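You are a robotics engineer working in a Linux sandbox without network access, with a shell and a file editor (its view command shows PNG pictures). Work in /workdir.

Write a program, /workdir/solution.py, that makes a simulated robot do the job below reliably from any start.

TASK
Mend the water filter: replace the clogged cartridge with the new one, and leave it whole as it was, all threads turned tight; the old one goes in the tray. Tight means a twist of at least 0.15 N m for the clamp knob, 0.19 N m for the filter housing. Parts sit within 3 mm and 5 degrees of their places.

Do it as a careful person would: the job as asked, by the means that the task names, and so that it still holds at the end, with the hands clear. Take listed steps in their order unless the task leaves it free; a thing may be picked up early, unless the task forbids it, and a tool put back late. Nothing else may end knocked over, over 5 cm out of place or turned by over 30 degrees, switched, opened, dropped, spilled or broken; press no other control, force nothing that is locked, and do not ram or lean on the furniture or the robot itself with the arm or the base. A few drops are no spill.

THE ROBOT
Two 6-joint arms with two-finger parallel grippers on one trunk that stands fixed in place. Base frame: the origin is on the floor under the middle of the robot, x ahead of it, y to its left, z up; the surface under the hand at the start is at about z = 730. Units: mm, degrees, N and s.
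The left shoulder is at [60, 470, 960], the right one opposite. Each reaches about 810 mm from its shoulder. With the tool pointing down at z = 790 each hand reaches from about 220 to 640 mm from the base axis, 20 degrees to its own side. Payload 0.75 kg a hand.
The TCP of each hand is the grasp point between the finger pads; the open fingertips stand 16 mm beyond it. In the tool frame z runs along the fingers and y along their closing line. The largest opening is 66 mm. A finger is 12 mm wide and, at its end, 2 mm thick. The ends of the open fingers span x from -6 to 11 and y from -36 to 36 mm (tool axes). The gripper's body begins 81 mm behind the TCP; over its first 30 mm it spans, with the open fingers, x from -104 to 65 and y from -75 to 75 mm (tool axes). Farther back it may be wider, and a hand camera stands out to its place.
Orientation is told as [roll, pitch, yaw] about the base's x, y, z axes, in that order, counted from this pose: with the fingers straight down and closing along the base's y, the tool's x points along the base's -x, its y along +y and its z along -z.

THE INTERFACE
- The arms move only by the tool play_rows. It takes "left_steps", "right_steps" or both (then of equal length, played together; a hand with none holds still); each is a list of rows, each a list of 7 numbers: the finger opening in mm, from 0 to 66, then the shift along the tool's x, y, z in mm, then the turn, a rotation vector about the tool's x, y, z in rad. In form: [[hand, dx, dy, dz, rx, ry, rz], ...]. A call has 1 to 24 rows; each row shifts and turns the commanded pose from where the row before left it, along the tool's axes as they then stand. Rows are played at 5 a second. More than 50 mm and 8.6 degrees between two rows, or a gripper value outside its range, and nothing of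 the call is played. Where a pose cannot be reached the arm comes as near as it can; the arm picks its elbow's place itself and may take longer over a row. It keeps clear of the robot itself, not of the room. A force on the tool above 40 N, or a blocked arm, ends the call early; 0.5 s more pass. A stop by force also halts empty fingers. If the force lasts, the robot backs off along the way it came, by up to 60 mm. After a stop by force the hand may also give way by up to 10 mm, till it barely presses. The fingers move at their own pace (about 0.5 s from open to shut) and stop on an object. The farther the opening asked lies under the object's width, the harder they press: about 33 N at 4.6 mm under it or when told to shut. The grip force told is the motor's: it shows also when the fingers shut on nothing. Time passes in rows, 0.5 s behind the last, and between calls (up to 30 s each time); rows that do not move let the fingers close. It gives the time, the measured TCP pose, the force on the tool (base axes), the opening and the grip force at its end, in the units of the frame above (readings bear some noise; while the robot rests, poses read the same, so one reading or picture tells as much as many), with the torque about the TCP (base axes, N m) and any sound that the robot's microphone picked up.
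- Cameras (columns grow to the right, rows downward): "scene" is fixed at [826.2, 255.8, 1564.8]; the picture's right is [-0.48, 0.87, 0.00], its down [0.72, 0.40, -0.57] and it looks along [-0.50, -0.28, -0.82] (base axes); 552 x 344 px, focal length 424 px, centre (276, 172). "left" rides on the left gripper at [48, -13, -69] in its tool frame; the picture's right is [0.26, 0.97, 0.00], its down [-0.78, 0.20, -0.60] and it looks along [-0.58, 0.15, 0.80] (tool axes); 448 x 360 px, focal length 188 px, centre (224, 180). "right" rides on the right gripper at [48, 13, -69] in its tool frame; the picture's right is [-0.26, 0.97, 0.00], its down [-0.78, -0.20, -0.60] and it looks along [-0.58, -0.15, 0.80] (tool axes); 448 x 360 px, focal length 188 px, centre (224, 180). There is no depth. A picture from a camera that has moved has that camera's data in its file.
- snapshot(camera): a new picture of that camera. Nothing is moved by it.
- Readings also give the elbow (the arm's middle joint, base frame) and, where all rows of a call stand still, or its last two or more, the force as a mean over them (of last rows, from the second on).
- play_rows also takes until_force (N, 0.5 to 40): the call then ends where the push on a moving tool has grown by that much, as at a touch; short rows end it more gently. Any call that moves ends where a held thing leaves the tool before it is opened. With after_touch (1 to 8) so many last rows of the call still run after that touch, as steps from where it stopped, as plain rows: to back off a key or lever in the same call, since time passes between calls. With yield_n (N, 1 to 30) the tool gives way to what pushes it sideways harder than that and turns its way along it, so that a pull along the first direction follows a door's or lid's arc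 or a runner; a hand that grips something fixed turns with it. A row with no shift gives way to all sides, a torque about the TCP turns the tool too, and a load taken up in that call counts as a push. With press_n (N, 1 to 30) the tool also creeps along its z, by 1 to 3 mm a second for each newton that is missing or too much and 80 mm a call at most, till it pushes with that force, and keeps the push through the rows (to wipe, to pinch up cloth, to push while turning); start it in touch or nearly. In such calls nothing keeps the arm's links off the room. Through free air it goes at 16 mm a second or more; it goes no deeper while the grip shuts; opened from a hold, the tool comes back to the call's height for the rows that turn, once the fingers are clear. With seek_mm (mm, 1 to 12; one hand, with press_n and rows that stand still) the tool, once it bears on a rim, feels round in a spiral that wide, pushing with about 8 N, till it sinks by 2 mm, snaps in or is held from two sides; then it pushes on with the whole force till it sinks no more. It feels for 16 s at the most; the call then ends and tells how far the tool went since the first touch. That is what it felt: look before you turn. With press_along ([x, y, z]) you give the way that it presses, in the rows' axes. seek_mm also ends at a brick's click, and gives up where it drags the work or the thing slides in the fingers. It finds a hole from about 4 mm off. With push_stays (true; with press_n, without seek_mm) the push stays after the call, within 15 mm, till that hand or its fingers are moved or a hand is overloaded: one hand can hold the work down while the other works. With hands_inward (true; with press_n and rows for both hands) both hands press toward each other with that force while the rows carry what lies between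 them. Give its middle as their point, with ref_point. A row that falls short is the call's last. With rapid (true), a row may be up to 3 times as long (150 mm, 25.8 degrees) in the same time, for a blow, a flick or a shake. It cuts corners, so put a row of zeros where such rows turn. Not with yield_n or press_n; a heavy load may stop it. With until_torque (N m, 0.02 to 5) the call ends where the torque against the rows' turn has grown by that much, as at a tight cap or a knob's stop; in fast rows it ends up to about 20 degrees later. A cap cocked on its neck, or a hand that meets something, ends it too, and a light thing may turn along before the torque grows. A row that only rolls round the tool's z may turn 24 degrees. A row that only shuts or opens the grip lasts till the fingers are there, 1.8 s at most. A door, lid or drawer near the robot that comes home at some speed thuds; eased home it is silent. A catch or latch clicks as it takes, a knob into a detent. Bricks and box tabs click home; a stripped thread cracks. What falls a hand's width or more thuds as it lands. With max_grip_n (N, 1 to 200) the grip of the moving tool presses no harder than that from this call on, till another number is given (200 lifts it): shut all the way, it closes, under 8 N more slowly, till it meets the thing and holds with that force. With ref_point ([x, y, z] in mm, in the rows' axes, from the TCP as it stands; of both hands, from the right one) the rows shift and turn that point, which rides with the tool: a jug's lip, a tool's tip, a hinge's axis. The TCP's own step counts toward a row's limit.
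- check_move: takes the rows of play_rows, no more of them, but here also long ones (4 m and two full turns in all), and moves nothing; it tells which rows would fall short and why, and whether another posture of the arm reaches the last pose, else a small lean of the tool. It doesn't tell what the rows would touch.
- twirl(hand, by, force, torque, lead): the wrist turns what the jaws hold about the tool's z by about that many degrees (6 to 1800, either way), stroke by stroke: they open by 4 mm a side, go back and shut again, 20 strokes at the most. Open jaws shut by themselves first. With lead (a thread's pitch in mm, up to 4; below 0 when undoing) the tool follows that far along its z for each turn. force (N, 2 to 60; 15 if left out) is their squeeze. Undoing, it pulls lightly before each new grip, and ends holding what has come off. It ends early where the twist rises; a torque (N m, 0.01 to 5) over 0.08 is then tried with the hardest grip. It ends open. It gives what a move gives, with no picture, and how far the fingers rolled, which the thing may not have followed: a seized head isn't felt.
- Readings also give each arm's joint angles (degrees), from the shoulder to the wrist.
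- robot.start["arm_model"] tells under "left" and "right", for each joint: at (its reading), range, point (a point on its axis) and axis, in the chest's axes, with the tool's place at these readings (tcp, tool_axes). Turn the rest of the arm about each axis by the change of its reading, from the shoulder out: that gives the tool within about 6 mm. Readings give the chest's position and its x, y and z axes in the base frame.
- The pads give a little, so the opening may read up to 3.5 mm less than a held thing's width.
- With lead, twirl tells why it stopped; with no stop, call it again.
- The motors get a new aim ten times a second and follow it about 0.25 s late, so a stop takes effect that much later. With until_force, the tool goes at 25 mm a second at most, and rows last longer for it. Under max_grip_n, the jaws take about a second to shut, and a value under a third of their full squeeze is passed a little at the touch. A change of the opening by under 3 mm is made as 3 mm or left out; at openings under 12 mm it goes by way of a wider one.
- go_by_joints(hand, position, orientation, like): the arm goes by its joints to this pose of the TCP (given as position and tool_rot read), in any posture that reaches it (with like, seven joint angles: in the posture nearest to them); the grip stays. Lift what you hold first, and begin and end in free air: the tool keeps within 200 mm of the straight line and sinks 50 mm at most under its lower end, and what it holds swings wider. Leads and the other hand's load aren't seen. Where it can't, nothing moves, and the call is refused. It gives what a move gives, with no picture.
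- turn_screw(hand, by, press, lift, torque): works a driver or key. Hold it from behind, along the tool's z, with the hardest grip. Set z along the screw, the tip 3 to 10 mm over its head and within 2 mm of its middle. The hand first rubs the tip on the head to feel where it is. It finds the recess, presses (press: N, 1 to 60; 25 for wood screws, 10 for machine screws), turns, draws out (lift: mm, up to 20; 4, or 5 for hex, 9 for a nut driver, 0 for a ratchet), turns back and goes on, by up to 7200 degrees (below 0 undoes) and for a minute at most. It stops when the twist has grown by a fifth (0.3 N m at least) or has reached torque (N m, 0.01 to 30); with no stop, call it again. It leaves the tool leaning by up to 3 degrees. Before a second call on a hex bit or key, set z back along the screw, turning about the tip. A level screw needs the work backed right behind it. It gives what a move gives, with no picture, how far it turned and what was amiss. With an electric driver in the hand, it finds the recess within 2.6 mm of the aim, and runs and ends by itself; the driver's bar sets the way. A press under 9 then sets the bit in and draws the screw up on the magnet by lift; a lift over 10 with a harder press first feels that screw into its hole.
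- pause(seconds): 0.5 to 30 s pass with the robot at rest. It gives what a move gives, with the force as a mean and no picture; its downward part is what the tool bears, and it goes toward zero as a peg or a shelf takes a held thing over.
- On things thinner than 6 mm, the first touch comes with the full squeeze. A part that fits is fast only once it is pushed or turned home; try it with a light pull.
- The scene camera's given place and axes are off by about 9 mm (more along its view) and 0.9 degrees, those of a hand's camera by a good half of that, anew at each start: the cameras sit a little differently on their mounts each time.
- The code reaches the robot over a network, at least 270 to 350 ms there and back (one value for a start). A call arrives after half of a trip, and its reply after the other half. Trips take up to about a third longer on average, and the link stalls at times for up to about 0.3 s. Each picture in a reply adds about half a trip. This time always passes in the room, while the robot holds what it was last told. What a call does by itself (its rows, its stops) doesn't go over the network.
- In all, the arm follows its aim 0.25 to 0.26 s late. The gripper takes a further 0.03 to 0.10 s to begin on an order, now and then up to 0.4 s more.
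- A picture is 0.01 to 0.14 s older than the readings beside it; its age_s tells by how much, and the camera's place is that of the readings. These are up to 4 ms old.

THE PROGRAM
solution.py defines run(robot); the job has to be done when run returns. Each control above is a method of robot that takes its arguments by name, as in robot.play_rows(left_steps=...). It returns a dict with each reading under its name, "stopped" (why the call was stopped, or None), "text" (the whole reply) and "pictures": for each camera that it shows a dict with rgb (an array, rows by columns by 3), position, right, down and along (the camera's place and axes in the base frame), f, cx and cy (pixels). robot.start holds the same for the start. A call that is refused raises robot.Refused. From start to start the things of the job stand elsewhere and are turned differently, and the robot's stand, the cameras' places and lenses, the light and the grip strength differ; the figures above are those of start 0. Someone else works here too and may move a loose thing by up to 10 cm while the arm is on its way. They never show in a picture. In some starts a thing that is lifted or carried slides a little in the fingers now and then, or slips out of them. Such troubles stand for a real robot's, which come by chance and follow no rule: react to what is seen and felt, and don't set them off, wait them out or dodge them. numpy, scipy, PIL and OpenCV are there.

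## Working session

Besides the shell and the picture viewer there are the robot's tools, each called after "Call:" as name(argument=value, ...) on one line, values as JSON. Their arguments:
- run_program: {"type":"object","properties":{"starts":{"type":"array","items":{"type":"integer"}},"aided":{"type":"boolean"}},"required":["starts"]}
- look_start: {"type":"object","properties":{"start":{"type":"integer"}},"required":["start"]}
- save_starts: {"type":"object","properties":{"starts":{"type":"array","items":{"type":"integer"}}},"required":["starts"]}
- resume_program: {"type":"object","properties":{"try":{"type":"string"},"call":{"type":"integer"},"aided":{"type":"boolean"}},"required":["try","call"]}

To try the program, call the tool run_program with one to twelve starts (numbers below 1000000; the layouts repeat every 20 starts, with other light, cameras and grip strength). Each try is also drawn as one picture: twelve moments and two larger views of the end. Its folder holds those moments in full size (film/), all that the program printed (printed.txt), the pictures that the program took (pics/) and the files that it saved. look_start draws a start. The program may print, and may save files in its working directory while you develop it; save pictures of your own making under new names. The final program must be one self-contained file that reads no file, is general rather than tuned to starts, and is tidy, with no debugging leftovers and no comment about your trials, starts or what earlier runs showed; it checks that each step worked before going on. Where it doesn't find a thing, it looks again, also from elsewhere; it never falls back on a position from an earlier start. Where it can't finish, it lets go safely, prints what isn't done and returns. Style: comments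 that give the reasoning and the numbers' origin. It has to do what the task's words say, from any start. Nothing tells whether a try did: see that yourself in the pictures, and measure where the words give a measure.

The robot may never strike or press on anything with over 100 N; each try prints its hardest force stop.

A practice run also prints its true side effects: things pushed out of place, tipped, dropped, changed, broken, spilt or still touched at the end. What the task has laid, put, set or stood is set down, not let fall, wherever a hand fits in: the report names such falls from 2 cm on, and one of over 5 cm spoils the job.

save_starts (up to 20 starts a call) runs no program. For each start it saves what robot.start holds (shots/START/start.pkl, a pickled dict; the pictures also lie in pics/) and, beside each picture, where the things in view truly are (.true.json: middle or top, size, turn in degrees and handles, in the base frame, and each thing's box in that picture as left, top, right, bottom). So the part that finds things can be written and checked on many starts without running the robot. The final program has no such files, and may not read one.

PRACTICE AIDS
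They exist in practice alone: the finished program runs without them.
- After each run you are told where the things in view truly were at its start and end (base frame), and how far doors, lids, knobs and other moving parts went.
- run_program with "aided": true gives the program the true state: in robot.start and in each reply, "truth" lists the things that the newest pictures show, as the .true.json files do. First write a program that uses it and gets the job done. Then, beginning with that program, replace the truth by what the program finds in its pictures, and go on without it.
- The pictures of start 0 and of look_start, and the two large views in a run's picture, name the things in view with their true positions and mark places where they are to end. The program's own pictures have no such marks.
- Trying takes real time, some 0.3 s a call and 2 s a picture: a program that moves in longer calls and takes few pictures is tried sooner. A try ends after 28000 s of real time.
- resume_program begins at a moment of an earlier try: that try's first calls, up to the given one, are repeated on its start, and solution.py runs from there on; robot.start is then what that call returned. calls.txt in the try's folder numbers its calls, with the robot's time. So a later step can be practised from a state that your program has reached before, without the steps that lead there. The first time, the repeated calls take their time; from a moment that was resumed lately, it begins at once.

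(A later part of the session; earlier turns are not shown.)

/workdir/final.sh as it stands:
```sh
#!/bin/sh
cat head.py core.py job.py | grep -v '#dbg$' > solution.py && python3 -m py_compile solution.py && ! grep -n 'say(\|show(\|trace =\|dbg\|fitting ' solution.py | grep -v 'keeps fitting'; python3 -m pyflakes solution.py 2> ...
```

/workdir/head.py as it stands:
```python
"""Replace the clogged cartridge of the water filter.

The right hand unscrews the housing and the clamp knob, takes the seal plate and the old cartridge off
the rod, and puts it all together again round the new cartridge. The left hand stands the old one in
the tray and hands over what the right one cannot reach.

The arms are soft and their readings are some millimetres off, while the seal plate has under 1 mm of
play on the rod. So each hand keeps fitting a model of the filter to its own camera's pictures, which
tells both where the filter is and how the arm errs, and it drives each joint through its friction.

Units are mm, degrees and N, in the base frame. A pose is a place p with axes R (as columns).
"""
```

```bash
cd /workdir; sed -n 350,650p core.py
```

```text
        """Where the TCP is to grip it. A fallen part is taken nearer to the fingertips, to keep them off the table."""
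        return p if stands(R) else self.at(self.waist, p, R) - 7 * tool[:, 2]

    def opening(self, R):
        return self.gape if stands(R) else np.clip(self.girth + 15, self.gape, 66)

    def standing(self, view, floor):
        """Where the part's origin may be if it stands at the height `floor`, judged by its widest face."""
        c, inside = view.level(floor + self.widest_at)
        r = np.hypot(*NEARBY)
        coloured, seen = self.colour(c) & inside, inside & ~finger(c)
        if self.colour is grey:
            # White counts as grey, but the seal plate is only 0.8 times as light as the base.
            light = cv2.blur(c.mean(-1), (3, 3))
            coloured &= light < 0.92 * cv2.dilate(light * grey(c), np.ones((21, 21))) if floor == BASE_TOP else True

        def mean(mask, low, high):
            return share_round(mask, (r >= low) & (r < high))

        # The face counts as far as the fingers let it be seen, down to 60 % of it.
        face = self.bores[0] + 1.5 if self.bores[0] else 0, self.extent - 1
        score = mean(coloured, *face) / np.maximum(mean(seen | coloured, *face), 0.6)
        score -= 0.6 * mean(coloured, self.extent + 3, self.extent + 10)
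        if self.bores[0] > 5:
            score -= 0.5 * mean(coloured, 0, self.bores[0] - 3)
        return [at_height(CELLS[cell], floor + self.hold)
                for cell in peaks(score, 0.55 if self.long else 0.4, 2 * self.extent)]

    def lying(self, view, floor):
        """The poses in which a long part may lie on its side, judged by patches of its pieces' colour and size."""
        c, inside = view.level(floor + self.extent)
        coloured = self.colour(c) & inside
        ways, scores = [resting(yaw, 90) for yaw in range(0, 180, 15)], []
        for R in ways:
            z = NEARBY[0] * R[0, 2] + NEARBY[1] * R[1, 2] + self.height / 2
            along = np.min([np.maximum(piece[0][1] - z, z - piece[-1][1]) for piece in self.pieces], axis=0)
            across = abs(NEARBY[0] * R[0, 1] + NEARBY[1] * R[1, 1]) - self.extent
            # Seen aslant a patch is larger than its piece, most of all in its length.
            margin = np.maximum(along - 14, across - 7)
            scores.append(share_round(coloured, np.maximum(along, across) < -2)
                          - 0.7 * share_round(coloured, (margin > 0) & (margin < 8)))
        poses = [self.laid(CELLS[cell], floor, ways[np.argmax([score[cell] for score in scores])])
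                 for cell in peaks(np.max(scores, axis=0), 0.45, self.height)]
        return poses + [self.reversed(*pose) for pose in poses]

    def guesses(self, view, floor, tilts):
        """The poses with these tilts in which the part may rest on this floor."""
        if self.long and 90 in tilts:
            return self.lying(view, floor)
        # A squat part makes much the same patch however it rests.
        return [self.laid(p, floor, resting(yaw, tilt)) for p in self.standing(view, floor)
                for tilt in tilts for yaw in (range(0, 360, 30) if tilt % 180 else [0])]

    def visible(self, view, p, R):
        """The shapes that the camera can see of it. From its foot, a wide first piece hides a narrow second one."""
        top, foot = [side * ray @ R[:, 2] / np.linalg.norm(ray)
                     for side, ray in ((1, view.p - self.at(self.height, p, R)), (-1, view.p - self.at(0, p, R)))]
        bodies = self.bodies if self.long or foot < 0.6 else self.bodies[:1]
        return bodies + (self.holes[0] if top > 0.25 else self.holes[1] if foot > 0.25 else [])

    def fit(self, view, p, R, slack, tilt, reaches):
        """The part's pose near (p, R), the share of its outline that fits there, and that outline's length.

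        It may lie about `slack` mm (one figure, or one for each axis) and `tilt` degrees off.
        """
        def pose(x):
            return p + x[:3], R @ turn(np.radians([x[3], x[4], 0]))

        shapes = self.visible(view, p, R)
        x, _, r = robust_fit(lambda x, reach: view.match(shapes, reach, *pose(x)),
                             lambda x, matches: view.misfit(matches, *pose(x)),
                             np.zeros(5), np.diag(1 / np.r_[np.ones(3) * slack, np.ones(2) * tilt]), reaches)
        p, R = pose(x)
        whole = sum(len(view.outline(points @ R.T + p)[0]) for points, _, _ in shapes)
        return p, R, (abs(r) < 0.9).sum() / whole, whole


# The twists aimed at are about twice those asked for, since up to 0.1 N m of a reading is friction.
# One nudge adds 0.3 N m at most.
HOUSING = Part("housing", blue, [[(28.6, 0.4), (28.6, 12)], [(28.7, 100.6), (28.7, 120)]], bores=(0, 0),
               hold=111, width=55.5, gape=66, squeeze=30, seat=764, sunk=777,
               rests=(0, 90), waist=68, girth=53, tipping=(-30, 60), pitch=4, thread=10, tight=0.39, nudge=1.0)
KNOB = Part("clamp knob", green, [[(13.2, 2), (13.2, 19)]], bores=(0, 3.2),
            hold=17, width=25.3, gape=42, squeeze=30, seat=852, sunk=862,
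            rests=(0, 90, 180), waist=10, girth=25.3, tipping=(-35, 45), pitch=1, thread=6, tight=0.34, nudge=2.0)
PLATE = Part("seal plate", grey, [[(19.5, 0), (19.5, 4)], [(12, 4), (12, 16)]], bores=(3.7, 3.7),
             hold=21, width=23, gape=35, squeeze=30, seat=836, sunk=846,
             rests=(0, 123, 180), waist=2, girth=37.5, tipping=(-35, 45), behind=lambda c: ~finger(c))
CLOGGED = Part("clogged cartridge", amber, [[(19.6, 0), (20, 68), (20, 72)]], bores=(8, 8),
               hold=52, width=38.6, gape=60, squeeze=16, seat=764, sunk=785,
               rests=(0, 90), waist=52, girth=38.6, tipping=(-30, 60))
FRESH = replace(CLOGGED, name="new cartridge", colour=white)

# The filter's frame has its origin under the clogged cartridge; the carbon block stands at y = -100.
SPACING = 100.0
ROD_TOP = 867.0
CLEAR = 892.0                               # 8 mm over the housings' caps


def seated(part, rise=0.0, y=0.0):
    """The part's shapes in the filter's frame."""
    return [(points + [0, y, part.seat + part.hold + rise], inner, outer) for points, inner, outer in part.shapes]


OPEN_FILTER = [(slab(-60, 61.5, -187, 77, TABLE, BASE_TOP, 4.8, 4.8), white, wood)] + seated(HOUSING, y=-SPACING)


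def warmth_inside(view, axis):
    """How much redder than blue the cartridge in a clear housing looks; the carbon block is black."""
    c, inside = view.colours(view.project([at_height(axis, z) for z in range(778, 850, 4)])[None])
    seen = inside & ~blue(c)
    return np.percentile((c[..., 0] - c[..., 2])[seen], 75) if seen.any() else 0.0


def guess_filter(view, whole, last_yaw=None):
    """A rough x, y and yaw of the filter: the way to lay it round the blue caps whose colours fit best.

    Its two ends are much alike. At first the clogged cartridge tells them apart, and later the last yaw.
    """
    caps = HOUSING.standing(view, HOUSING.seat)
    if whole:
        ways = [(a, heading(a - b) - 90) for a in caps for b in caps if abs(np.linalg.norm(a - b) - SPACING) < 20
                and (last_yaw is not None or warmth_inside(view, a) > warmth_inside(view, b))]
    else:
        ways = [(cap + about_z(yaw)[:, 1] * SPACING, yaw) for cap in caps for yaw in range(-180, 180, 6)]
    ways = [(p, yaw) for p, yaw in ways if last_yaw is None or abs(wrapped(yaw - last_yaw)) < 80]
    probes = [(slab(-42, 42, -168, 58, BASE_TOP, BASE_TOP, 30), white), (slab(-85, 85, -212, 102, 745, 745, 60), wood)]
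    best, most = None, 0.0 if whole else 0.4
    for p, yaw in ways:
        score = 0
        for points, colour in probes:
            c, inside = view.colours(view.project(points @ about_z(yaw).T + at_height(p, 0))[None])
            score += np.mean(inside * np.where(colour(c), 1, np.where(finger(c) | blue(c), 0, -1)))
        if score > most:
            best, most = np.r_[p[:2], yaw], score
    return best


TRAY_FLOOR, TRAY_RIM = 734.0, 762.0


def tray_room(view):
    """For each cell, how far it lies inside the tray's outline as far as that is seen."""
    within = np.ones(CELLS.shape[:2], np.uint8)
    for z in (TRAY_FLOOR, TRAY_RIM):
        c, inside = view.level(z)
        mask = cv2.morphologyEx((red(c) & inside).astype(np.uint8), cv2.MORPH_OPEN, np.ones((3, 3)))
        # A cartridge or a finger may cut the red patch in two, so patches up to 100 mm apart count as one.
        _, labels = cv2.connectedComponents(cv2.dilate(mask, np.ones((51, 51))))
        labels = labels * mask
        area = np.bincount(labels.ravel()) * CELL ** 2
        area[0] = 0
        # The tray measures 130 by 150 mm; seen aslant, its walls add to that.
        label = np.argmax(area * (area < 200 ** 2))
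        hull = np.zeros_like(within)
        if label:
            cv2.fillConvexPoly(hull, cv2.convexHull(np.argwhere(labels.T == label)), 1)
        within &= hull
    return cv2.distanceTransform(np.pad(within, 1), cv2.DIST_L2, 5)[1:-1, 1:-1] * CELL


def at_cell(grid, point):
    return grid.flat[np.linalg.norm(CELLS - point[:2], axis=2).argmin()]


# ---------------------------------------------------------------- the arms

# The three straight silhouette edges of a fingertip, in tool axes with y counted from the inner face:
# outer side, tip, inner side. Measured from the hand cameras' pictures at several openings.
FINGER_EDGES = np.array([[[12.4, 13.0, -9.0], [7.7, 3.5, 13.5]],
                         [[5.3, 0.1, 16.0], [-1.0, 0.1, 16.0]],
                         [[-3.6, 0.4, 12.8], [-16.8, 4.0, -24.0]]])
# Sections through a finger (z, x from and to, thickness); points on the front of the gripper's body and camera.
FINGER_SECTIONS = [(16, -6, 11, 3), (-9, -13, 13, 13), (-30, -18, 16, 22), (-55, -25, 20, 32)]
BODY = np.array([[x, y, -81] for x in np.linspace(-104, 65, 12) for y in np.linspace(-75, 75, 11)]
                + [[65, y, -56] for y in (-30, 0, 30)])
HAND = 200.0                                # from the wrist to the TCP
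STRETCH = 592.0                             # from the shoulder to the wrist at most; a straight arm spans 606
SHELF_FRONT, SHELF_TOP = 186.0, 842.0       # of the shelf under the shoulders, as check_move has it, and 5 mm more
TOUCH = 7.0                                 # N; in free air the joints' friction reads as 5 N up or down at most
REAL_JOINTS = [0, 1, 3, 4, 5, 6]            # the model's third joint is a dummy
# The joints' ranges less a few degrees. The wrist stays bent one way, since a straight one is singular.
RANGE = np.array([[-170, -100, 5, -170, 12, -166], [170, 68, 172, 170, 122, 166]])
# Friction holds each joint still while its command lies within this band (degrees) of it; from free moves.
BAND = np.array([[-0.15, -1.9, -0.6, -0.05, -0.5, -0.2], [0.15, 0.1, 0.35, 0.05, 0.15, 0.2]])


def rounded(row):
    """A row that the robot plays just as it is given; it would round finer figures off."""
    return np.r_[np.round(row[:3], 1), np.round(row[3:], 3)]


class Arm:
    """One arm: its kinematics, what the pictures have taught about its errors, and its moves."""

    def __init__(self, robot, name):
        self.robot, self.name = robot, name
        self.clearance = CLEAR
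        start = robot.start
        model, chest = start["arm_model"][name], np.array(start["chest position"])
        self.q0 = np.array(model["at"])[REAL_JOINTS]
        self.points = np.array(model["point"])[REAL_JOINTS] + chest
        axes = np.array(model["axis"])[REAL_JOINTS]
        self.axes = axes / np.linalg.norm(axes, axis=1)[:, None]
        self.tcp0 = np.array(model["tcp"]) + chest
        self.axes0 = Rotation.from_matrix(np.array(model["tool_axes"]).T).as_matrix()
        self.shoulder = self.points[1]
        self.q = self.q0
        self.take(start)
        self.opening = self.gape = 66.0             # the opening told to the jaws, and the last one round a part
        self.command = self.forward(self.q)         # rows are relative, so the command has to be tracked
        self.tracked = False                        # at the start and after a stop it is only roughly known
        self.band = BAND
        self.way = np.zeros(6)                      # which way each joint was last driven
        view = View(start["pictures"][name])
        c, inside = view.level(TABLE)
        warm, greenness, light = tone(c)
        table = inside & (warm > 0.2) & (warm < 0.9) & (abs(greenness) < 0.08) & (light > 60)
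        self.balance = (TABLE_COLOUR + 8) / (np.median(c[table], axis=0) + 8)
        p, R = self.command
        self.given_mount = R.T @ (view.p - p), R.T @ view.R
        self.mount = self.given_mount
        # A Kalman filter keeps the errors of the readings (five joint offsets in degrees, the height in mm)
        # and the filter's x, y and yaw. The waist's offset and a level shift of the arm need no place
        # in it: the arm finds everything with its own camera, so they cancel.
        self.state = np.zeros(9)
        self.doubt = np.diag([1.0, 1.0, 3.0, 3.0, 3.0, 10.0, 1.0, 1.0, 1.0]) ** 2
        self.seen_at = self.q
        self.part = self.held = None                # the part in the jaws, and its pose in the tool's frame
        self.tilt = 0.0                             # the tilt at which it is carried
        self.gripped = 0.0                          # the jaws' opening when they took it

    def forward(self, q, with_jacobian=False):
        R, t, axes, points = np.eye(3), np.zeros(3), [], []
        for axis, point, angle in zip(self.axes, self.points, np.radians(q - self.q0)):
            axes.append(R @ axis)
            points.append(R @ point + t)
            step = turn(axis * angle)
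            t = t + R @ (point - step @ point)
            R = R @ step
        p = R @ self.tcp0 + t
        if with_jacobian:
            return p, R @ self.axes0, np.vstack([np.cross(axes, p - np.array(points)).T, np.transpose(axes)])
        return p, R @ self.axes0

    def inverse(self, p, R, q):
        q = np.array(q, float)
        for _ in range(40):
            here, axes, jacobian = self.forward(q, True)
            step = np.degrees(np.linalg.solve(jacobian, np.r_[p - here, rotvec(R @ axes.T)]))
            q += step * min(1.0, 12 / max(abs(step).max(), 1e-9))
            if abs(step).max() < 1e-3:
                return q
        raise Unable("the %s arm cannot reach %s" % (self.name, np.round(p)))

    def take(self, reply):
        """Keep a reply's readings. The pose is told more finely than the joints, so they come from it."""
        self.reply = reply
        self.width = reply[self.name + "_gripper_width"]
        self.force = reply[self.name + "_contact_force"]
        axes = tool_axes(reply[self.name + "_tool_rot"])
        self.twist = -axes[:, 2] @ reply[self.name + "_wrist_torque"]       # against a clockwise roll
        self.q = self.inverse(np.array(reply[self.name + "_position"]), axes,
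                              np.array(reply[self.name + "_joint angles"])[REAL_JOINTS])

    def pose(self, state=None):
        """The true pose of the tool."""
        state = self.state if state is None else state
        p, R = self.forward(self.q + np.r_[0, state[:5]])
        return p + UP * state[5], R

    def offsets(self):
        return np.r_[0, self.state[:5]]

    def joints_for(self, p, R, near):
        return self.inverse(p - UP * self.state[5], R, near + self.offsets()) - self.offsets()

    def axis(self, z=0.0):
        """The point at height z on the axis of the filter's rod."""
        return at_height(self.state[6:8], z)

    def bearing(self, point):
        return heading(point - self.shoulder)

    def facing(self, point, lean=0.0, swing=0.0):
        """Tool axes at `point` with the wrist rolled by `swing` from the middle of its range."""
        return leaning(self.bearing(point) + swing, lean)

    def swing(self):
        return -self.q[5]

    def span(self, z, lean=0.0):
        """How far from the shoulder, seen from above, the TCP gets at this height."""
        lean = np.radians(lean)
        return np.sqrt(STRETCH ** 2 - (z + HAND * np.cos(lean) - self.shoulder[2]) ** 2) + HAND * np.sin(lean)

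    def distance(self, point):
        return np.linalg.norm((point - self.shoulder)[:2])

    def lean_for(self, point):
        """The least lean with which the hand reaches this point."""
```

```bash
cd /workdir; sed -n 1,380p job.py
```

```text
# ---------------------------------------------------------------- the job

WORK_DISTANCE = 530.0       # from the right shoulder: up to here the upright hand can lift the housing clear
SWING = 145.0               # half a stroke; the wrist rolls 170 degrees either way
CLUTCH = 12.0               # N; so light a grip slips on a seated thread before it does harm
# Free table between the robot and the filter, far enough apart for the gripper's body. Both hands reach
# the cartridges' place. In its yard a hand has the reach and the room to stand a fallen cartridge up.
PARKING = {HOUSING: (330, -330), KNOB: (325, -180), PLATE: (320, -95), CLOGGED: (335, 0), FRESH: (335, 0)}
YARD = {"left": (310, 280), "right": (380, -490)}
INWARD = {"left": -1, "right": 1}
BESIDE = [(0, 0), (-50, 0), (0, -50), (0, 50), (-50, -50), (-50, 50)]       # if such a place is taken
REST = {"left": np.array([330.0, 330.0, 1000.0]), "right": np.array([330.0, -300.0, 1000.0])}
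# Where things are looked for first: the filter before the robot, the others to its left.
LOOK_AT = {"filter": np.array([500.0, -80.0, 0.0]), "cartridge": np.array([500.0, 70.0, 790.0]),
           "tray": np.array([500.0, 230.0, 0.0])}
# Where to look from, relative to where a thing is expected: first at that place, then round it.
AROUND = [(0, 0), (-90, 0), (0, 110), (0, -110), (90, 0), (-90, 110), (-90, -110), (0, 220), (0, -220)]
# Aims round the rod's middle, closer together than the 1.6 mm of play that the seal plate has on it.
SEARCH = [(0, 0)] * 2 + [r * about_z(a)[:2, 0] for r, step in ((1.2, 60), (2.3, 30)) for a in range(0, 360, step)]
# A loose part rests on the table or the 8 mm board, on the filter's base, or on the parked housing.
FLOORS = TABLE + 3, BASE_TOP, TABLE + HOUSING.height
LEANS = (*range(0, 41, 5), -15, -30)
SWINGS = (0, -30, 30, -60, 60, -90, 90, -140, 140)
AMPLE = 8.0                 # so much room round the hand covers the errors of seeing and moving


def roomiest(options, room):
    """The first option with ample room, or else the one with the most.

    The hand's bulk is a box with empty corners, so an overlap of up to 20 mm with it may yet be free.
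    """
    best, most = None, -20.0
    for option in options:
        if most < AMPLE and (found := room(*option)) > most:
            best, most = option, found
    return best


class Job:
    """The steps of the repair. Each works from the state kept here, so it can be taken up again after a mishap."""

    def __init__(self, robot):
        self.left, self.right = Arm(robot, "left"), Arm(robot, "right")
        self.active = self.right
        self.stack = [CLOGGED, PLATE, KNOB, HOUSING]            # the parts on the rod, from below
        self.rise = 0.0                                         # how far the topmost is over its seat
        self.loose = {FRESH: (LOOK_AT["cartridge"], np.eye(3))}  # the other parts' poses, as last known
        self.missed = []                                        # the grips that have failed since the last good one
        self.home = None                                        # where the filter stood before it was drawn nearer

    # ---- finding things

    def shapes(self):
        """What is to be seen of the filter. The grey seal plate stands out too little to be of use."""
        top = [part for part in self.stack if part is not PLATE][-1:]
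        return OPEN_FILTER + [shape for part in top for shape in seated(part, self.rise * (part is self.stack[-1]))]

    def rest(self, arm):
        arm.travel(REST[arm.name], arm.facing(REST[arm.name]))

    def use(self, arm):
        """One hand works at a time, and the other keeps out of its way."""
        if arm is not self.active:
            self.rest(self.active)
            self.active = arm
        return arm

    def views(self, arm, target, height, back=0.0):
        """Pictures of the table round `target`, each from another place."""
        for offset in AROUND:
            point = at_height(target, height) + [*offset, 0]
            axes = arm.facing(point)
            out = -axes[:, 0]
            point = point - out * max(back, arm.distance(point) - arm.span(height) + 5)
            if point[0] > 200 and arm.distance(point) > 200:
                arm.travel(point, axes)
                yield arm.picture()

    def survey(self, arm):
        """Find the filter, and learn the arm's errors from three views of it."""
        self.use(arm)
        pictures = [View(arm.robot.start["pictures"][arm.name], arm.balance)]
        for view in self.views(arm, LOOK_AT["filter"], 1020, back=110):
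            pictures.append(view)
            share = arm.find_mount(pictures[-2:])
            arm.place_camera(view)
            guess = guess_filter(view, True)
            say(arm.robot.n, 'survey', arm.name, 'mount %.2f' % share, guess)  #dbg
            if share > 0.5 and guess is not None and arm.sight(view, self.shapes(), guess) and self.confirm(arm):
                return
        raise Unable("the %s hand's camera does not find the filter" % arm.name)

    def confirm(self, arm):
        """Look at the filter from both sides and from nearer by, and see that the clogged end is where it should be."""
        clogged = []
        for back, height, swing in ((90, 980, 35), (90, 980, -35), (50, 945, 0)):
            point = arm.axis(height)
            point = point + arm.facing(point)[:, 0] * max(back, arm.distance(point) - arm.span(height) + 5)
            arm.travel(point, arm.facing(point, swing=swing))
            view = arm.picture()
            ok = arm.sight(view, self.shapes())
            say(arm.robot.n, 'confirm', ok, arm.fitting, np.round(arm.state, 2).tolist())  #dbg
            if ok:
                carbon = arm.axis() - about_z(arm.state[8])[:, 1] * SPACING
                clogged.append(warmth_inside(view, arm.axis()) - warmth_inside(view, carbon))
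        say('   clogged', np.array(clogged))  #dbg
        return len(clogged) >= 2 and np.mean(clogged) > 10

    def look(self):
        """A picture of the filter from where the right hand is; it brings the rod's place up to date."""
        arm = self.right
        view = arm.picture()
        found = arm.sight(view, self.shapes()) or arm.sight(view, self.shapes(), arm.state[6:])
        say(arm.robot.n, 'look', found, arm.fitting, np.round(arm.state, 2).tolist())  #dbg
        if arm.part:
            arm.check_hold(view)
        return found

    def measure_rise(self):
        """See how far the topmost part is over its seat, with the open jaws round it. Tells whether it was seen."""
        arm, part = self.right, self.stack[-1]
        view, most, rise = arm.picture(), 0.25, None
        for guess in (self.rise, 0.0, 5.0, 10.0, 15.0):
            seen, _, share, _ = part.fit(view, arm.axis(part.seat + guess + part.hold), np.eye(3),
                                         np.array([0.7, 0.7, 5.0]), 0.3, (6, 4, 2, 2))
            if share > most:
                most, rise = share + 0.04, seen[2] - part.seat - part.hold
        say(arm.robot.n, 'rise', part.name, rise, 'share %.2f' % (most - 0.04))  #dbg
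        if rise is not None:
            self.rise = rise
        return rise is not None

    def hover(self, z, axes):
        """Bring the held part, or the empty hand, over the rod; follow the filter if it has been moved."""
        arm = self.right
        for _ in range(4):
            arm.travel(*arm.pose_for(arm.axis(z), axes))
            if not self.look():
                self.find_filter()
            elif np.linalg.norm((arm.place() - arm.axis())[:2]) < 5 and arm.place()[2] > z - 8:
                return
        raise Unable("the hand does not get over the filter")

    def centre_camera(self):
        """Place the right camera exactly against the axis about which the wrist rolls.

        If it is placed wrongly, the housing seems to go round a small circle as the wrist rolls over it.
        """
        arm = self.right
        self.hover(CLEAR + TIPS + 5, arm.facing(arm.axis(), swing=95))
        arm.relax()
        terms, seen = [], []
        for swing in (95, -25, -SWING):
            arm.roll(swing - arm.swing())
            place = HOUSING.fit(arm.picture(), arm.axis(HOUSING.seat + HOUSING.hold), np.eye(3), 6.0, 0.3, (8, 5, 3, 2))[0]
            terms.append(np.c_[np.eye(2), arm.pose()[1][:2, :2]])
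            seen.append(place[:2])
        x, squares, _, _ = np.linalg.lstsq(np.vstack(terms), np.hstack(seen), rcond=None)
        say('   camera off', np.round(x[2:], 2).tolist(), np.round(squares, 3).tolist())  #dbg
        if squares[0] < 0.5 and np.linalg.norm(x[2:]) < 4:
            arm.mount = arm.mount[0] - [*x[2:], 0], arm.mount[1]

    def find_filter(self):
        arm = self.right
        for view in self.views(arm, arm.axis(), 1020, back=90):
            guess = guess_filter(view, HOUSING in self.stack, arm.state[8])
            if guess is not None and arm.sight(view, self.shapes(), guess):
                return
        raise Unable("the filter is not to be seen")

    def floor(self, part, p, R):
        """The height that a loose part with this pose would rest at.

        The white base has edges like a cartridge's, and what stands on it looks like the other parts.
        So only a squat part is taken to be on it, and only beside the two housings' places.
        """
        table, base, cap = FLOORS
        if part is PLATE and np.linalg.norm((p - self.loose[HOUSING][0])[:2]) < HOUSING.extent:
            return cap
        x, y, _ = (part.middle(p, R) - self.right.axis()) @ about_z(self.right.state[8])
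        if abs(x) > 60 or not -187 < y < 77:
            return table
        return np.inf if part.long or min(np.hypot(x, y), np.hypot(x, y + SPACING)) < 30 else base

    def locate(self, view, part):
        """Bring a loose part's pose up to date from a picture. Tells whether the part is in it."""
        last = self.loose[part]
        # A first guess may be 12 mm off, which is the more pixels the nearer the part is.
        reaches = max(8, int(12 * view.f / np.linalg.norm(view.p - last[0]))), 8, 5, 3, 2
        fits = []
        for lying in (False, True):
            tilts = [tilt for tilt in part.rests if (0 < tilt < 180) == lying]
            guesses = [pose for floor in FLOORS[:3 if part is PLATE else 2] for pose in part.guesses(view, floor, tilts)
                       if self.floor(part, *pose) == floor]
            for p, R in guesses + [last] * any(abs(tilt_of(last[1]) - tilt) < 10 for tilt in tilts):
                p, axes, share, whole = part.fit(view, p, R, 6.0, [10, 4] if lying else 0.5, reaches[:lying] + reaches)
                R = resting(yaw_of(axes), tilts[0]) if lying else resting(0, 0 if stands(R) else 180)
                near = np.linalg.norm(part.middle(p, R) - part.middle(*last)) < 30
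                # Away from where the part was, more has to fit, and a flat view is not trusted.
                sure = share > 0.6 and np.linalg.norm((view.p - p)[:2]) < 1.5 * (view.p[2] - p[2])
                say('      fit', part.name, np.round(part.middle(p, R)).tolist(), 'tilt %.0f yaw %.0f share %.2f whole %d score %.0f floor %.0f' % (tilt_of(R), yaw_of(R), share, whole, whole * (share - 0.35), p[2] - part.under(R) - self.floor(part, p, R))) if share > 0.45 else 0  #dbg
                if (sure or near and share > 0.45) and abs(p[2] - part.under(R) - self.floor(part, p, R)) < 18:
                    # A tilted disc looks alike tilted two ways; the way it lay before is the likelier.
                    same = lying and R[:, 2] @ last[1][:, 2] > 0.9
                    fits.append((whole * (share - 0.35) * (1.25 if same else 1), share, p, R))
            if any(share > 0.85 for _, share, _, _ in fits):
                break
        if not fits:
            say('   locate', part.name, None)  #dbg
            return False
        # Poses that differ by a hole or a boss fit much alike, so the one that explains most edges wins.
        _, share, p, R = max(fits, key=lambda fit: fit[0])
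        say('   locate', part.name, np.round(part.middle(p, R), 1).tolist(), 'tilt %.0f yaw %.0f share %.2f' % (tilt_of(R), yaw_of(R), share))  #dbg
        # A plain cylinder on its side does not show which end is its top.
        plain = len(part.pieces) == 1 and abs(R[2, 2]) < 0.1
        self.loose[part] = part.reversed(p, R) if plain and R[:, 2] @ last[1][:, 2] < 0 else (p, R)
        return True

    def find(self, arm, part):
        """Look for a loose part, with the other hand too if need be. Gives the picture that shows it."""
        for arm in (arm, self.left if arm is self.right else self.right):
            # At this height the fingers pass over the tap.
            for view in self.views(self.use(arm), self.loose[part][0], max(950, TABLE + part.height + 170), back=40):
                if self.locate(view, part):
                    return view
        raise Unable("the %s is not to be seen" % part.name)

    def find_tray(self, near):
        """The middle of the tray's floor."""
        for view in self.views(self.left, near, 980, back=50):
            room = tray_room(view)
            say('   tray room', room.max(), CELLS[room > room.max() - 3].mean(0))  #dbg
            # Of the whole tray it is 65 mm; where a part of it is hidden, it is less and the middle is wrong.
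            if room.max() > 58:
                return at_height(CELLS[room > room.max() - 3].mean(0), TRAY_FLOOR)
        raise Unable("the tray is not to be seen")

    # ---- taking up and setting down

    def room(self, arm, part, gape, p, R):
        """How well a tool pose suits: its distance from the other things, up to AMPLE, if it is within reach."""
        if not all(arm.reaches(point, R, gape) for point in (p, at_height(p, arm.clearance + part.hold))):
            return -np.inf
        if (BODY @ R[2]).min() + p[2] < TABLE + 5:
            return -np.inf
        frame = about_z(self.right.state[8])
        # Each thing is a box (middle, half sizes) widened by a radius, with the height of its top.
        things = [(self.right.axis() + frame[:, 1] * y, frame, half, radius, top) for y, half, radius, top in
                  [(-55, (56, 127), 5, BASE_TOP), (-SPACING, (0, 0), 29, 884), (-200, (0, 40), 8, 926),
                   (0, (0, 0), 20 if self.stack else 3, ROD_TOP)]]
        for other, (place, axes) in self.loose.items():
            if other is not part:
                half = 0, (other.height / 2 - other.extent / 2) * (other.long and not stands(axes))
                things.append((other.middle(place, axes), about_z(yaw_of(axes) + 90), half, other.extent,
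                               place[2] + other.over(axes) - TIPS))
        points = arm.bulk(gape) @ R.T + p
        return min(AMPLE, *(np.maximum(np.linalg.norm(np.maximum(abs((points - middle) @ axes)[:, :2] - half, 0), axis=1)
                                       - radius, points[:, 2] - top).min() for middle, axes, half, radius, top in things))

    def grips_on_fallen(self, hand, part):
        """The ways to take a fallen part: with the lean from which it can be tipped up, else with any."""
        place, axes = self.loose[part]
        bearing = hand.bearing(place)
        if tilt_of(axes) > 170:
            ways = [(bearing + swing, (place, resting(bearing + swing, 180))) for swing in SWINGS]
        else:
            other = part.reversed(place, axes) if part in (CLOGGED, FRESH) else (place, axes)
            ways = sorted([(yaw_of(axes), (place, axes)), (yaw_of(axes) + 180, other)],
                          key=lambda way: abs(wrapped(way[0] - bearing)))
        return ([(hand, pose, leaning(yaw, part.tipping[0]), self.tip)
                 for yaw, pose in ways if abs(wrapped(yaw - yaw_of(pose[1]))) < 90] +
                [(hand, pose, turn(pose[1][:, 2] * np.radians(roll)) @ leaning(yaw, lean), self.lay_down)
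                 for roll in (0, 14, -14, 28, -28) for lean in (0, 15, -15, 30, 45) for yaw, pose in ways])

    def plan(self, arm, part, leans):
        """The next grip on a loose part, on its way into the hand `arm`.

        Gives the hand, the part's pose, the tool's axes, and what is then to be done with the part.
        """
        place, axes = self.loose[part]
        hands = sorted((self.left, self.right), key=lambda hand: hand.distance(place))
        if stands(axes):
            options = [(hand, (place, axes), hand.facing(place, lean, swing), action)
                       for hand, allowed, action in [(arm, leans, None)] + [(hand, LEANS, self.park) for hand in hands]
                       for lean in allowed for swing in SWINGS if lean == 0 or abs(swing) <= 60]
        else:
            options = [option for hand in hands for option in self.grips_on_fallen(hand, part)]

        def room(hand, pose, tool, _):
            tried = any(np.linalg.norm(p - pose[0]) < 15 and np.linalg.norm(rotvec(R.T @ tool)) < 0.2 for p, R in self.missed)
            return self.room(hand, part, part.opening(axes), part.aim(*pose, tool), tool) - 6 * tried

        option = roomiest(options, room)
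        say('   plan', part.name, option and (option[0].name, [o is option for o in options].index(True), 'room %.1f' % room(*option), option[3] and option[3].__name__))  #dbg
        if option is None:
            raise Unable("no hand can get at the %s" % part.name)
        return option

    def pick(self, arm, part, axes):
        """Take a loose part, which is looked at till the last, as it may be moved. Tells whether it is held."""
        place, lie = self.loose[part]
        arm.release(part.opening(lie))
        for gap in (35, 12):
            arm.travel(at_height(part.aim(place, lie, axes), place[2] + part.over(lie) + gap), axes)
            if not self.locate(arm.picture(), part):
                return False
            (place, lie), (before, lay) = self.loose[part], (place, lie)
            if np.linalg.norm((place - before)[:2]) > 25 or lie[:, 2] @ lay[:, 2] < 0.9:
                return False
            if 45 < tilt_of(lie) < 170:
                axes = about_z(yaw_of(lie) - yaw_of(lay)) @ axes
        aim = part.aim(place, lie, axes)
        arm.creep(aim, axes, step=4)
        arm.relax()
        if arm.place()[2] < aim[2] + 6 and arm.grasp(part, place, lie):
            arm.check_hold(arm.picture())
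            arm.creep(arm.place() + UP * 9, axes, limit=15)
            return True
        arm.release(arm.gape)
        arm.move(at_height(arm.place(), place[2] + part.over(lie) + 15), step=8)
        return False

    def fetch(self, arm, part, leans=(0,)):
        """Get a loose part upright into this hand, with one of these leans, wherever and however it lies."""
        self.missed = []
        for _ in range(15):
            place = self.loose[part][0]
            if not (self.missed and self.locate(self.active.picture(), part)):
                self.find(min(self.left, self.right, key=lambda hand: hand.distance(place) - 60 * (hand is arm)), part)
            hand, self.loose[part], axes, action = self.plan(arm, part, leans)
            # Each hand has errors of its own, so it aims by what it has seen itself.
            if hand is not self.active:
                self.find(hand, part)
                hand, self.loose[part], axes, action = self.plan(arm, part, leans)
            self.missed.append((self.loose[part][0], axes))
            if self.pick(self.use(hand), part, axes):
                self.missed.clear()
                if action is None:
                    return
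                action(hand)
        raise Unable("the %s could not be gripped" % part.name)

    def set_down(self, arm, spots, floor=TABLE, tilt=0.0, swings=SWINGS[:5]):
        """Lower the held part onto the first of these spots that is free, and let go.

        It is to lie with this tilt, toward one of these swings. The hand faces that way or the opposite one.
        """
        part, arm.tilt = arm.part, tilt
        lean, about = min((wrapped(arm.held_tilt() - tilt), 0), (wrapped(arm.held_tilt() + tilt), 180),
                          key=lambda way: abs(way[0]))
        z = floor + part.under(resting(0, tilt))
        places = [at_height(spot, z) for spot in spots]
        options = [(place, arm.facing(place, lean, swing + about)) for place in places for swing in swings]
        while option := roomiest(options, lambda place, axes: self.room(arm, part, arm.gape, *arm.pose_for(place, axes))):
            place, axes = option
            say('   set down', part.name, place, 'tilt %.0f lean %.0f' % (tilt, lean), 'option', [o is option for o in options].index(True), 'room %.1f' % self.room(arm, part, arm.gape, *arm.pose_for(place, axes)))  #dbg
            options = [other for other in options if other[0] is not place]
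            arm.travel(*arm.pose_for(place + UP * 55, axes))
            arm.check_hold(arm.picture())
            arm.move(*arm.pose_for(place + UP * 25, axes), step=8)
            # It may have slid unseen, but a touch more than 22 mm early is one on the tray's rim or the filter.
            if not arm.creep(place - UP * 18, axes, step=3.5) and arm.place()[2] < z + 22:
                arm.relax()
                lie = arm.pose()[1] @ arm.held[1]
                self.loose[part] = at_height(arm.place(), z), np.eye(3) if stands(lie) else resting(heading(lie[:, 2]), tilt_of(lie))
                self.let_go(arm, part, lie)
                return
        raise Unable("there is no room to set the %s down" % part.name)

    def let_go(self, arm, part, lie=np.eye(3)):
        arm.release(arm.gape)
        arm.move(arm.place() + UP * (part.over(lie) + 15), step=8)

    def park(self, arm):
        self.set_down(arm, np.add(PARKING[arm.part], BESIDE))

    def lay_down(self, arm):
        """Lay a fallen part in the yard, its top away from the other things, where it can be taken with any lean."""
```

```bash
cd /workdir; sed -n 380,720p job.py; cat dev.py
```

```text
        """Lay a fallen part in the yard, its top away from the other things, where it can be taken with any lean."""
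        self.set_down(arm, np.add(YARD[arm.name], BESIDE), tilt=arm.tilt, swings=[-80 * INWARD[arm.name]])

    def tip(self, arm):
        """Tip a fallen part toward upright by going from the hand's least lean to its greatest.

        A squat part then drops into its next position of rest. The hand leans to the side, since
        leaning outward would straighten the wrist.
        """
        tilt, swing = max(0.0, arm.held_tilt() - arm.part.tipping[1]), 95 * INWARD[arm.name]
        spots, floor = np.add(YARD[arm.name], BESIDE), TABLE
        if arm.part is PLATE and tilt > 60:
            # From its edge it would fall back. To lean further the hand needs a raised place: the housing's
            # cap. The plate's low edge is set a radius beyond the middle of that, onto which it then drops.
            self.find(arm, HOUSING)
            cap = self.loose[HOUSING][0]
            spots, floor, tilt = [cap + 17 * about_z(arm.bearing(cap) + swing)[:, 0]], FLOORS[2], 47.0
        self.set_down(self.use(arm), spots, floor, tilt, [swing])
        self.rest(arm)

    def in_tray(self):
        view = self.find(self.left, CLOGGED)
        say('   in tray by', at_cell(tray_room(view), CLOGGED.middle(*self.loose[CLOGGED])))  #dbg
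        return at_cell(tray_room(view), CLOGGED.middle(*self.loose[CLOGGED])) > 15

    def discard(self):
        """Stand the old cartridge in the tray."""
        arm = self.use(self.left)
        tray = self.find_tray(LOOK_AT["tray"])
        if np.linalg.norm((self.loose[CLOGGED][0] - tray)[:2]) < 120 and self.in_tray():
            return
        # The lean leaves 60 mm of reach to spare, should the tray be moved meanwhile.
        least = arm.lean_for(at_height(tray, arm.clearance + CLOGGED.hold) - 60 * arm.facing(tray)[:, 0])
        self.fetch(arm, CLOGGED, [lean for lean in LEANS if lean >= least])
        # A last look is taken from beside the tray, where the cartridge does not hide it.
        self.set_down(arm, [self.find_tray(tray - [0, 110, 0])], TRAY_FLOOR)
        if not self.in_tray():
            raise Unable("the clogged cartridge is not in the tray")

    # ---- work on the filter

    def take_hold(self, swing=0.0, squeeze=None, higher=0.0):
        """Grip the topmost part in the filter, with the wrist rolled to `swing`."""
        arm, part = self.use(self.right), self.stack[-1]
        arm.release(part.gape)
        z = part.seat + self.rise + part.hold + higher
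        axes = arm.facing(arm.axis(), swing=swing)
        if np.linalg.norm(arm.place() - arm.axis(z)) < 12:
            arm.roll(swing - arm.swing())
            self.look()
        else:
            self.hover(max(z + part.over(np.eye(3)), ROD_TOP + 6) + 12, axes)
        off = arm.place() - arm.axis(z)
        say('   off', off)  #dbg
        # A grip much off the axis walks the loose filter about. Stiction allows no small correction, only a hop.
        if np.linalg.norm(off[:2]) > 1.8 or abs(off[2]) > 3:
            if off[2] < 12:
                arm.move(arm.axis(z + 12), axes, step=8)
            arm.creep(arm.axis(z), axes)
            arm.relax()
        if arm.place()[2] > z + 6 or not arm.grasp(part, arm.axis(z - higher), squeeze=squeeze):
            raise Unable("the jaws missed the %s" % part.name)

    def draw_off(self):
        """Lift the held part off the rod. Tells whether it was free to come."""
        arm, part = self.right, self.right.part
        axes = arm.pose()[1]
        if not arm.creep(arm.place() + UP * 12, axes, limit=11):
            arm.relax()
            return False
        arm.creep(arm.axis(ROD_TOP + 7 + part.hold), axes, limit=20, step=5)
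        self.stack.pop()
        self.rise = 0.0
        return True

    def take_out(self, part):
        """Take the topmost part out of the filter and stand it on the table."""
        arm = self.right
        stroke = part.pitch * 2 * SWING / 360
        for count in range(1, 16):
            if part not in self.stack:
                return
            self.take_hold(-SWING if part.pitch else 0)
            if part.pitch:
                arm.roll(2 * SWING, rise=stroke)
                show(arm, 'undo %d' % count)  #dbg
                self.rise += stroke
            # The jaws lose a little of each stroke, so the first pull comes a third of a turn late.
            free = self.rise >= part.thread + part.pitch / 3
            self.rise = min(self.rise, part.thread)
            if free and self.draw_off():
                self.park(arm)
        raise Unable("the %s does not come off" % part.name)

    def thread_onto_rod(self):
        """Lower the held part onto its seat or the start of its thread; where it meets a rim, try beside."""
        arm, part = self.right, self.right.part
        # With the wrist rolled so, neither the part nor a finger hides the carbon block's housing.
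        axes = arm.facing(arm.axis(), swing=-15)
        self.hover(CLEAR + part.hold, axes)
        arm.creep(arm.axis(part.sunk + 18 + part.hold), axes, step=5)
        for offset in SEARCH:
            self.look()
            spot = arm.axis() + [*offset, 0]
            arm.creep(at_height(spot, part.seat + part.thread + part.hold - 6), axes, limit=12 if part is FRESH else TOUCH)
            foot = arm.place()[2] - part.hold
            say('   foot at %.1f' % foot, 'off', arm.place() - arm.axis(), offset)  #dbg
            if foot < part.sunk:
                arm.relax()
                arm.release(part.gape)
                self.stack.append(part)
                self.rise = max(part.thread, foot - part.seat) if part is not PLATE else 0.0
                del self.loose[part]
                return
            arm.creep(at_height(spot, foot + part.hold + 12), axes, limit=20, step=4)
        raise Unable("the %s does not go into its place" % part.name)

    def settle(self):
        """See that the cartridge is down on its seat; if it is wedged, press it on with a twist to and fro."""
        arm = self.right
        for _ in range(4):
            if self.measure_rise() and self.rise < 2.5:
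                self.rise = 0.0
                return
            # Held by its top, so that the gripper's body turns well over the carbon block's housing.
            self.take_hold(-15, higher=14)
            arm.creep(arm.axis(FRESH.seat + FRESH.hold - 8), arm.pose()[1], limit=15)
            for degrees in (25, -25):
                arm.roll(degrees, pace=10, until_torque=0.3)
            arm.relax()
            arm.release(FRESH.gape)
        raise Unable("the new cartridge does not go down onto its seat")

    def tighten(self):
        """Turn the held part on in nudges, reading the twist at rest. Tells whether it got tight.

        After some 40 degrees of slipping, the jaws would begin to walk off it.
        """
        arm, part = self.right, self.right.part
        for _ in range(int(40 / part.nudge)):
            arm.roll(-part.nudge)
            say('   twist %.2f' % arm.twist, 'swing %.1f' % arm.swing(), arm.width, arm.force, arm.reply.get('heard') or '')  #dbg
            if arm.twist >= part.tight:
                return True
        return False

    def screw_on(self):
        """Run the topmost part down its thread with a light grip, then tighten it with a firm one."""
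        arm, part = self.right, self.stack[-1]
        stroke = part.pitch * 2 * SWING / 360
        for _ in range(int(part.thread / stroke) + 7):
            self.take_hold(SWING, CLUTCH)
            stopped = arm.roll(-2 * SWING, rise=-stroke, until_torque=0.08)
            show(arm, 'stroke')  #dbg
            self.rise = max(0.0, self.rise - stroke * (SWING - arm.swing()) / (2 * SWING))
            if not stopped and self.rise > 0:
                continue
            arm.release(part.gape)
            self.measure_rise()
            if stopped and self.rise > 1.5:
                # It binds before its seat, so it is cocked: back off and start afresh.
                self.take_hold(-SWING)
                arm.roll(2 * SWING, rise=stroke)
                self.rise = min(part.thread, self.rise + stroke)
            elif stopped:
                self.rise = 0.0
                for _ in range(2):
                    self.take_hold(20, squeeze=60)
                    if self.tighten():
                        return
        raise Unable("the %s does not get tight" % part.name)

    def put_in(self, part):
        arm = self.right
        if part not in self.stack:
            self.fetch(arm, part)
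            self.thread_onto_rod()
        if part is FRESH:
            self.settle()
        if part.pitch:
            self.screw_on()
        self.let_go(arm, part)

    def grip_cap(self, farthest):
        """Grip the housing with a lean that lets the hand go as far as to this point."""
        arm = self.use(self.right)
        z = HOUSING.seat + HOUSING.hold
        axes = arm.facing((arm.axis() + farthest) / 2, arm.lean_for(at_height(farthest, z + 50)))
        arm.release(HOUSING.gape)
        self.hover(z + 45, axes)
        arm.creep(arm.axis(z), axes, step=4)
        arm.relax()
        if not arm.grasp(HOUSING, arm.axis(z), squeeze=60):
            raise Unable("the jaws missed the housing")

    def slide(self, target):
        """Slide the filter by its housing till the rod stands at `target`.

        The soft arm trails by up to 30 mm, so the aim moves on by what is still missing. A slight lift
        eases the friction, which would else come near the 40 N at which the arm stops.
        """
        arm = self.right
        aim, axes = arm.pose()
        start, rod = arm.place(), arm.axis()
        way = (target - rod) / np.linalg.norm(target - rod)
        for _ in range(15):
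            missing = (target - arm.axis()) @ way
            if missing < 4:
                break
            step = way * min(25, missing) + UP * np.clip((arm.force[2] + 2) / 4, -1, 1)
            arm.follow([(aim + step * share, axes) for share in np.linspace(0, 1, 8)[1:]], rest=0)
            show(arm, 'slide')  #dbg
            aim = aim + step
            arm.state[6:8] = (rod + arm.place() - start)[:2]
        arm.relax()

    def draw_near(self):
        """Bring the filter to where the upright hand can work on it."""
        arm = self.right
        for _ in range(3):
            if arm.distance(arm.axis()) < WORK_DISTANCE + 8:
                return self.centre_camera()
            self.grip_cap(arm.axis())
            if self.home is None:
                self.home = arm.axis()
            # Along its length only: a pull across it would twist the housing and tip the base.
            line = arm.axis() + np.arange(-200, 200)[:, None] * about_z(arm.state[8])[:, 1]
            self.slide(min(line, key=lambda p: max(arm.distance(p), WORK_DISTANCE - 3) + 0.01 * np.linalg.norm(p - arm.axis())))
            self.let_go(arm, HOUSING)
            if not self.look():
                self.find_filter()
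        raise Unable("the filter does not come within reach")

    def slide_home(self):
        """Slide the filter back. That may ease the housing, so it is tightened once more."""
        if self.home is not None:
            self.grip_cap(self.home)
            self.slide(self.home)
            if not self.tighten():
                raise Unable("the housing does not get tight")
            self.let_go(self.right, HOUSING)

    def begin(self):
        self.survey(self.left)
        self.survey(self.right)
        self.left.clearance = 835.0         # from here on it passes over nothing higher than a cartridge

    # ---- mishaps

    def recover(self, trouble):
        """Empty the hand, and find out where a part that has slipped is now."""
        arm = self.active
        if isinstance(trouble, Lost):
            self.trace(trouble.arm, trouble.part)
        elif arm.part and arm.part not in self.stack:
            spots = np.vstack([np.add(PARKING[arm.part], BESIDE), np.add(YARD[arm.name], BESIDE)])
            self.set_down(arm, spots, tilt=arm.tilt, swings=SWINGS)
        else:
            arm.relax()
            arm.release(HOUSING.gape)
        arm = self.active
        if arm.place()[2] < CLEAR + TIPS:
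            arm.move(at_height(arm.place(), CLEAR + TIPS), step=10)

    def trace(self, arm, part):
        """A part that slipped over the rod may sit on it, which the jaws can feel; else it has to be looked for."""
        under = at_height(arm.place(), TABLE + part.hold)
        arm.release(part.gape)
        if part in self.stack and self.rise < part.thread:
            # Its thread holds it, but the hand may have gone on without the filter.
            self.let_go(arm, part)
            return self.find_filter()
        if part not in self.stack and arm is self.right and np.linalg.norm((under - arm.axis())[:2]) < 40:
            self.stack.append(part)
            self.rise = part.thread
        if part in self.stack:
            try:
                self.take_hold()
                self.loose.pop(part, None)
                return self.let_go(arm, part)
            except Unable:
                self.stack.remove(part)
                self.rise = 0.0
                self.let_go(arm, part)
        self.loose[part] = under, np.eye(3)
        self.find(arm, part)

    def attempt(self, step, *parts):
        """Do a step, taking it up again after each mishap, of which it may have three."""
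        trouble = None
        for _ in range(4):
            try:
                if trouble:
                    self.recover(trouble)
                return step(*parts)
            except Unable as error:
                print("Mishap:", error)
                say('MISHAP', error, self.active.robot.n)  #dbg
                trouble = error
        raise trouble

    def withdraw(self):
        """Leave both hands empty and clear of the things, as far as that can be done."""
        for step in (lambda: self.recover(None), lambda: self.rest(self.active)):
            try:
                step()
            except (Unable, self.active.robot.Refused) as error:
                print("While withdrawing:", error)


def steps(job):
    return [("find the filter", job.begin),
            ("draw the filter within reach", job.draw_near),
            *[("take the %s out" % part.name, job.take_out, part) for part in (HOUSING, KNOB, PLATE, CLOGGED)],
            ("put the clogged cartridge in the tray", job.discard),
            *[("put the %s in" % part.name, job.put_in, part) for part in (FRESH, PLATE, KNOB, HOUSING)],
            ("slide the filter back", job.slide_home)]


def run(robot):
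    job = Job(robot)
    todo = steps(job)
    try:
        while todo:
            job.attempt(*todo[0][1:])
            todo.pop(0)
        job.rest(job.active)
        print("Done.")
    except (Unable, robot.Refused) as error:
        print("Stopped:", error)
        job.withdraw()
        print("Not done:", "; ".join(name for name, *_ in todo) or "nothing")

# ======== dev only
import pickle, os, sys, time, traceback
np.set_printoptions(precision=1, suppress=True, linewidth=200)
def say(*a): print(*a,file=open('out.txt','a'))
BUDGET=[1800]
class Log:
    def __init__(s,robot,n=0):
        s.made=0; s.r=robot; s.start=robot.start; s.Refused=robot.Refused; s.n=n; s.log=[]; s.last=robot.start; s.arms={}
        pickle.dump(robot.start,open('start.pkl','wb'))
    def __getattr__(s,name):
        if name.startswith('__'): raise AttributeError(name)
        def call(**k):
            s.made+=1
            if s.made>BUDGET[0]: raise RuntimeError('budget')
            o=getattr(s.r,name)(**k); s.n+=1
            if name=='snapshot':
                o2=dict(o); o2['last']={a:b for a,b in s.last.items() if a!='pictures'}
                a=s.arms.get(k['camera'])
                if a: o2['arm']={x:y for x,y in a.__dict__.items() if x not in('robot','reply','part')}; o2['part']=a and a.part and a.part.name
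                pickle.dump(o2,open(f"s_{s.n:03d}_{k['camera']}.pkl",'wb')); print(s.n,'snap',k['camera'],file=open('calls.log','a'))
            elif 'clock' in o:
                s.last=o; h=k.get('hand') or ('left' if 'left_steps' in k else 'right')
                ex={a:b for a,b in o.items() if a not in s.start and a!='truth' and 'elbow' not in a and 'allow' not in a and 'mean' not in a}
                print(f"{s.n} {name[:5]} {h[0]} t={o['clock']:.0f} p={o[h+'_position']} r={o[h+'_tool_rot']} F={o[h+'_contact_force']} T={o[h+'_wrist_torque']} w={o[h+'_gripper_width']} g={o[h+'_gripper_force']} {o['stopped'] or ''} {ex or ''}".replace(', ',','),file=open('calls.log','a'))
                pickle.dump((s.n,name,k,{a:b for a,b in o.items() if a!='pictures'}),open('log.pkl','ab'))
            return o
        return call
def _names(): return {k:v for k,v in globals().items() if isinstance(v,Part) or k in('OPEN_FILTER',)}
def save_job(log,job,name):
    names={id(v):k for k,v in _names().items()}; names[id(log)]='log'
    class P(pickle.Pickler):
        def persistent_id(s,o): return names.get(id(o))
    P(open(f'state_{name}.pkl','wb')).dump((log.n,{k:(v.name if k=='active' else v.__dict__ if isinstance(v,Arm) else v) for k,v in job.__dict__.items()})); say('STATE',name,'call',log.n,'t',log.last['clock'])
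def load_job(robot,path):
    log=Log(robot); names=_names(); names['log']=log
    class U(pickle.Unpickler):
        def persistent_load(s,k): return names[k]
    log.n,d=U(open(path,'rb')).load(); job=Job.__new__(Job)
    for k,v in d.items():
        if k in('left','right'): a=Arm.__new__(Arm); a.__dict__.update(v); v=a
        setattr(job,k,v)
    job.active=getattr(job,job.active)
    return log,job
def stages(robot,todo,resume=None):
    if resume: log,job=load_job(robot,'/workdir/runs/'+resume)
    else: log=Log(robot); job=Job(log)
    log.arms=dict(left=job.left,right=job.right); env=dict(globals(),job=job,log=log,r=job.right,l=job.left)
    for name,code in todo:
        say('=====',name,code[:60])
        try: exec(code,env)
        except Exception: say(traceback.format_exc()); print(traceback.format_exc()[-300:]); break
        save_job(log,job,name)
def tr(log,*names,cam='right'):
    o=log.snapshot(camera=cam)
    for t in o.get('truth',[]):
        if t['name'] in names: say('   TRUE',t['name'],t['centre'],t['yaw'],t['tilt'])
def truth(o,name,near=None):
    ts=[x for x in o['truth'] if x['name']==name]
    if near is not None: ts.sort(key=lambda x:np.linalg.norm(np.array(x['centre'][:2])-near[:2]))
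    return ts[0] if ts else None
def show(a,tag=''):
    p,R=a.pose(); o=a.reply; h=a.name; e=Rotation.from_matrix(R@np.diag([-1.,1,-1])).as_euler('xyz',degrees=True)
    say(a.robot.n,tag,h[0],'p',p,'r',e,'F',np.array(o[h+'_contact_force']),'T',o[h+'_wrist_torque'],'w',a.width,'g',o[h+'_gripper_force'],o['stopped'] or '',[l for l in o['text'].split('\n') if not l.startswith(('left','right','chest','clock'))] or '')

def full(robot,resume=None,first=0,last=99,extra=()):
    todo=[(str(k),f's=steps(job)[{k}]; say("#",s[0]); job.attempt(*s[1:])') for k in range(first,min(last+1,12))]
    stages(robot,todo+([('end','job.rest(job.active); print("Done",log.n,log.last["clock"])')] if last>=11 else [])+list(extra),resume)
```

```bash
cd /workdir; ./final.sh; awk 'length>120 {print FILENAME": "FNR": "$0}' solution.py
```

```text
1633 solution.py
9
solution.py: 908:             self.learn(np.clip(lack, -0.5, 0.5) * (np.maximum(lack * self.way, (self.q - before) * self.way - 0.05) > 0))
solution.py: 1094:             place = HOUSING.fit(arm.picture(), arm.axis(HOUSING.seat + HOUSING.hold), np.eye(3), 6.0, 0.3, (8, 5, 3, 2))[0]
solution.py: 1191:         return min(AMPLE, *(np.maximum(np.linalg.norm(np.maximum(abs((points - middle) @ axes)[:, :2] - half, 0), axis=1)
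solution.py: 1192:                                        - radius, points[:, 2] - top).min() for middle, axes, half, radius, top in things))
solution.py: 1224:             tried = any(np.linalg.norm(p - pose[0]) < 15 and np.linalg.norm(rotvec(R.T @ tool)) < 0.2 for p, R in self.missed)
solution.py: 1287:         while option := roomiest(options, lambda place, axes: self.room(arm, part, arm.gape, *arm.pose_for(place, axes))):
solution.py: 1297:                 self.loose[part] = at_height(arm.place(), z), np.eye(3) if stands(lie) else resting(heading(lie[:, 2]), tilt_of(lie))
solution.py: 1411:             arm.creep(at_height(spot, part.seat + part.thread + part.hold - 6), axes, limit=12 if part is FRESH else TOUCH)
solution.py: 1530:             self.slide(min(line, key=lambda p: max(arm.distance(p), WORK_DISTANCE - 3) + 0.01 * np.linalg.norm(p - arm.axis())))
```

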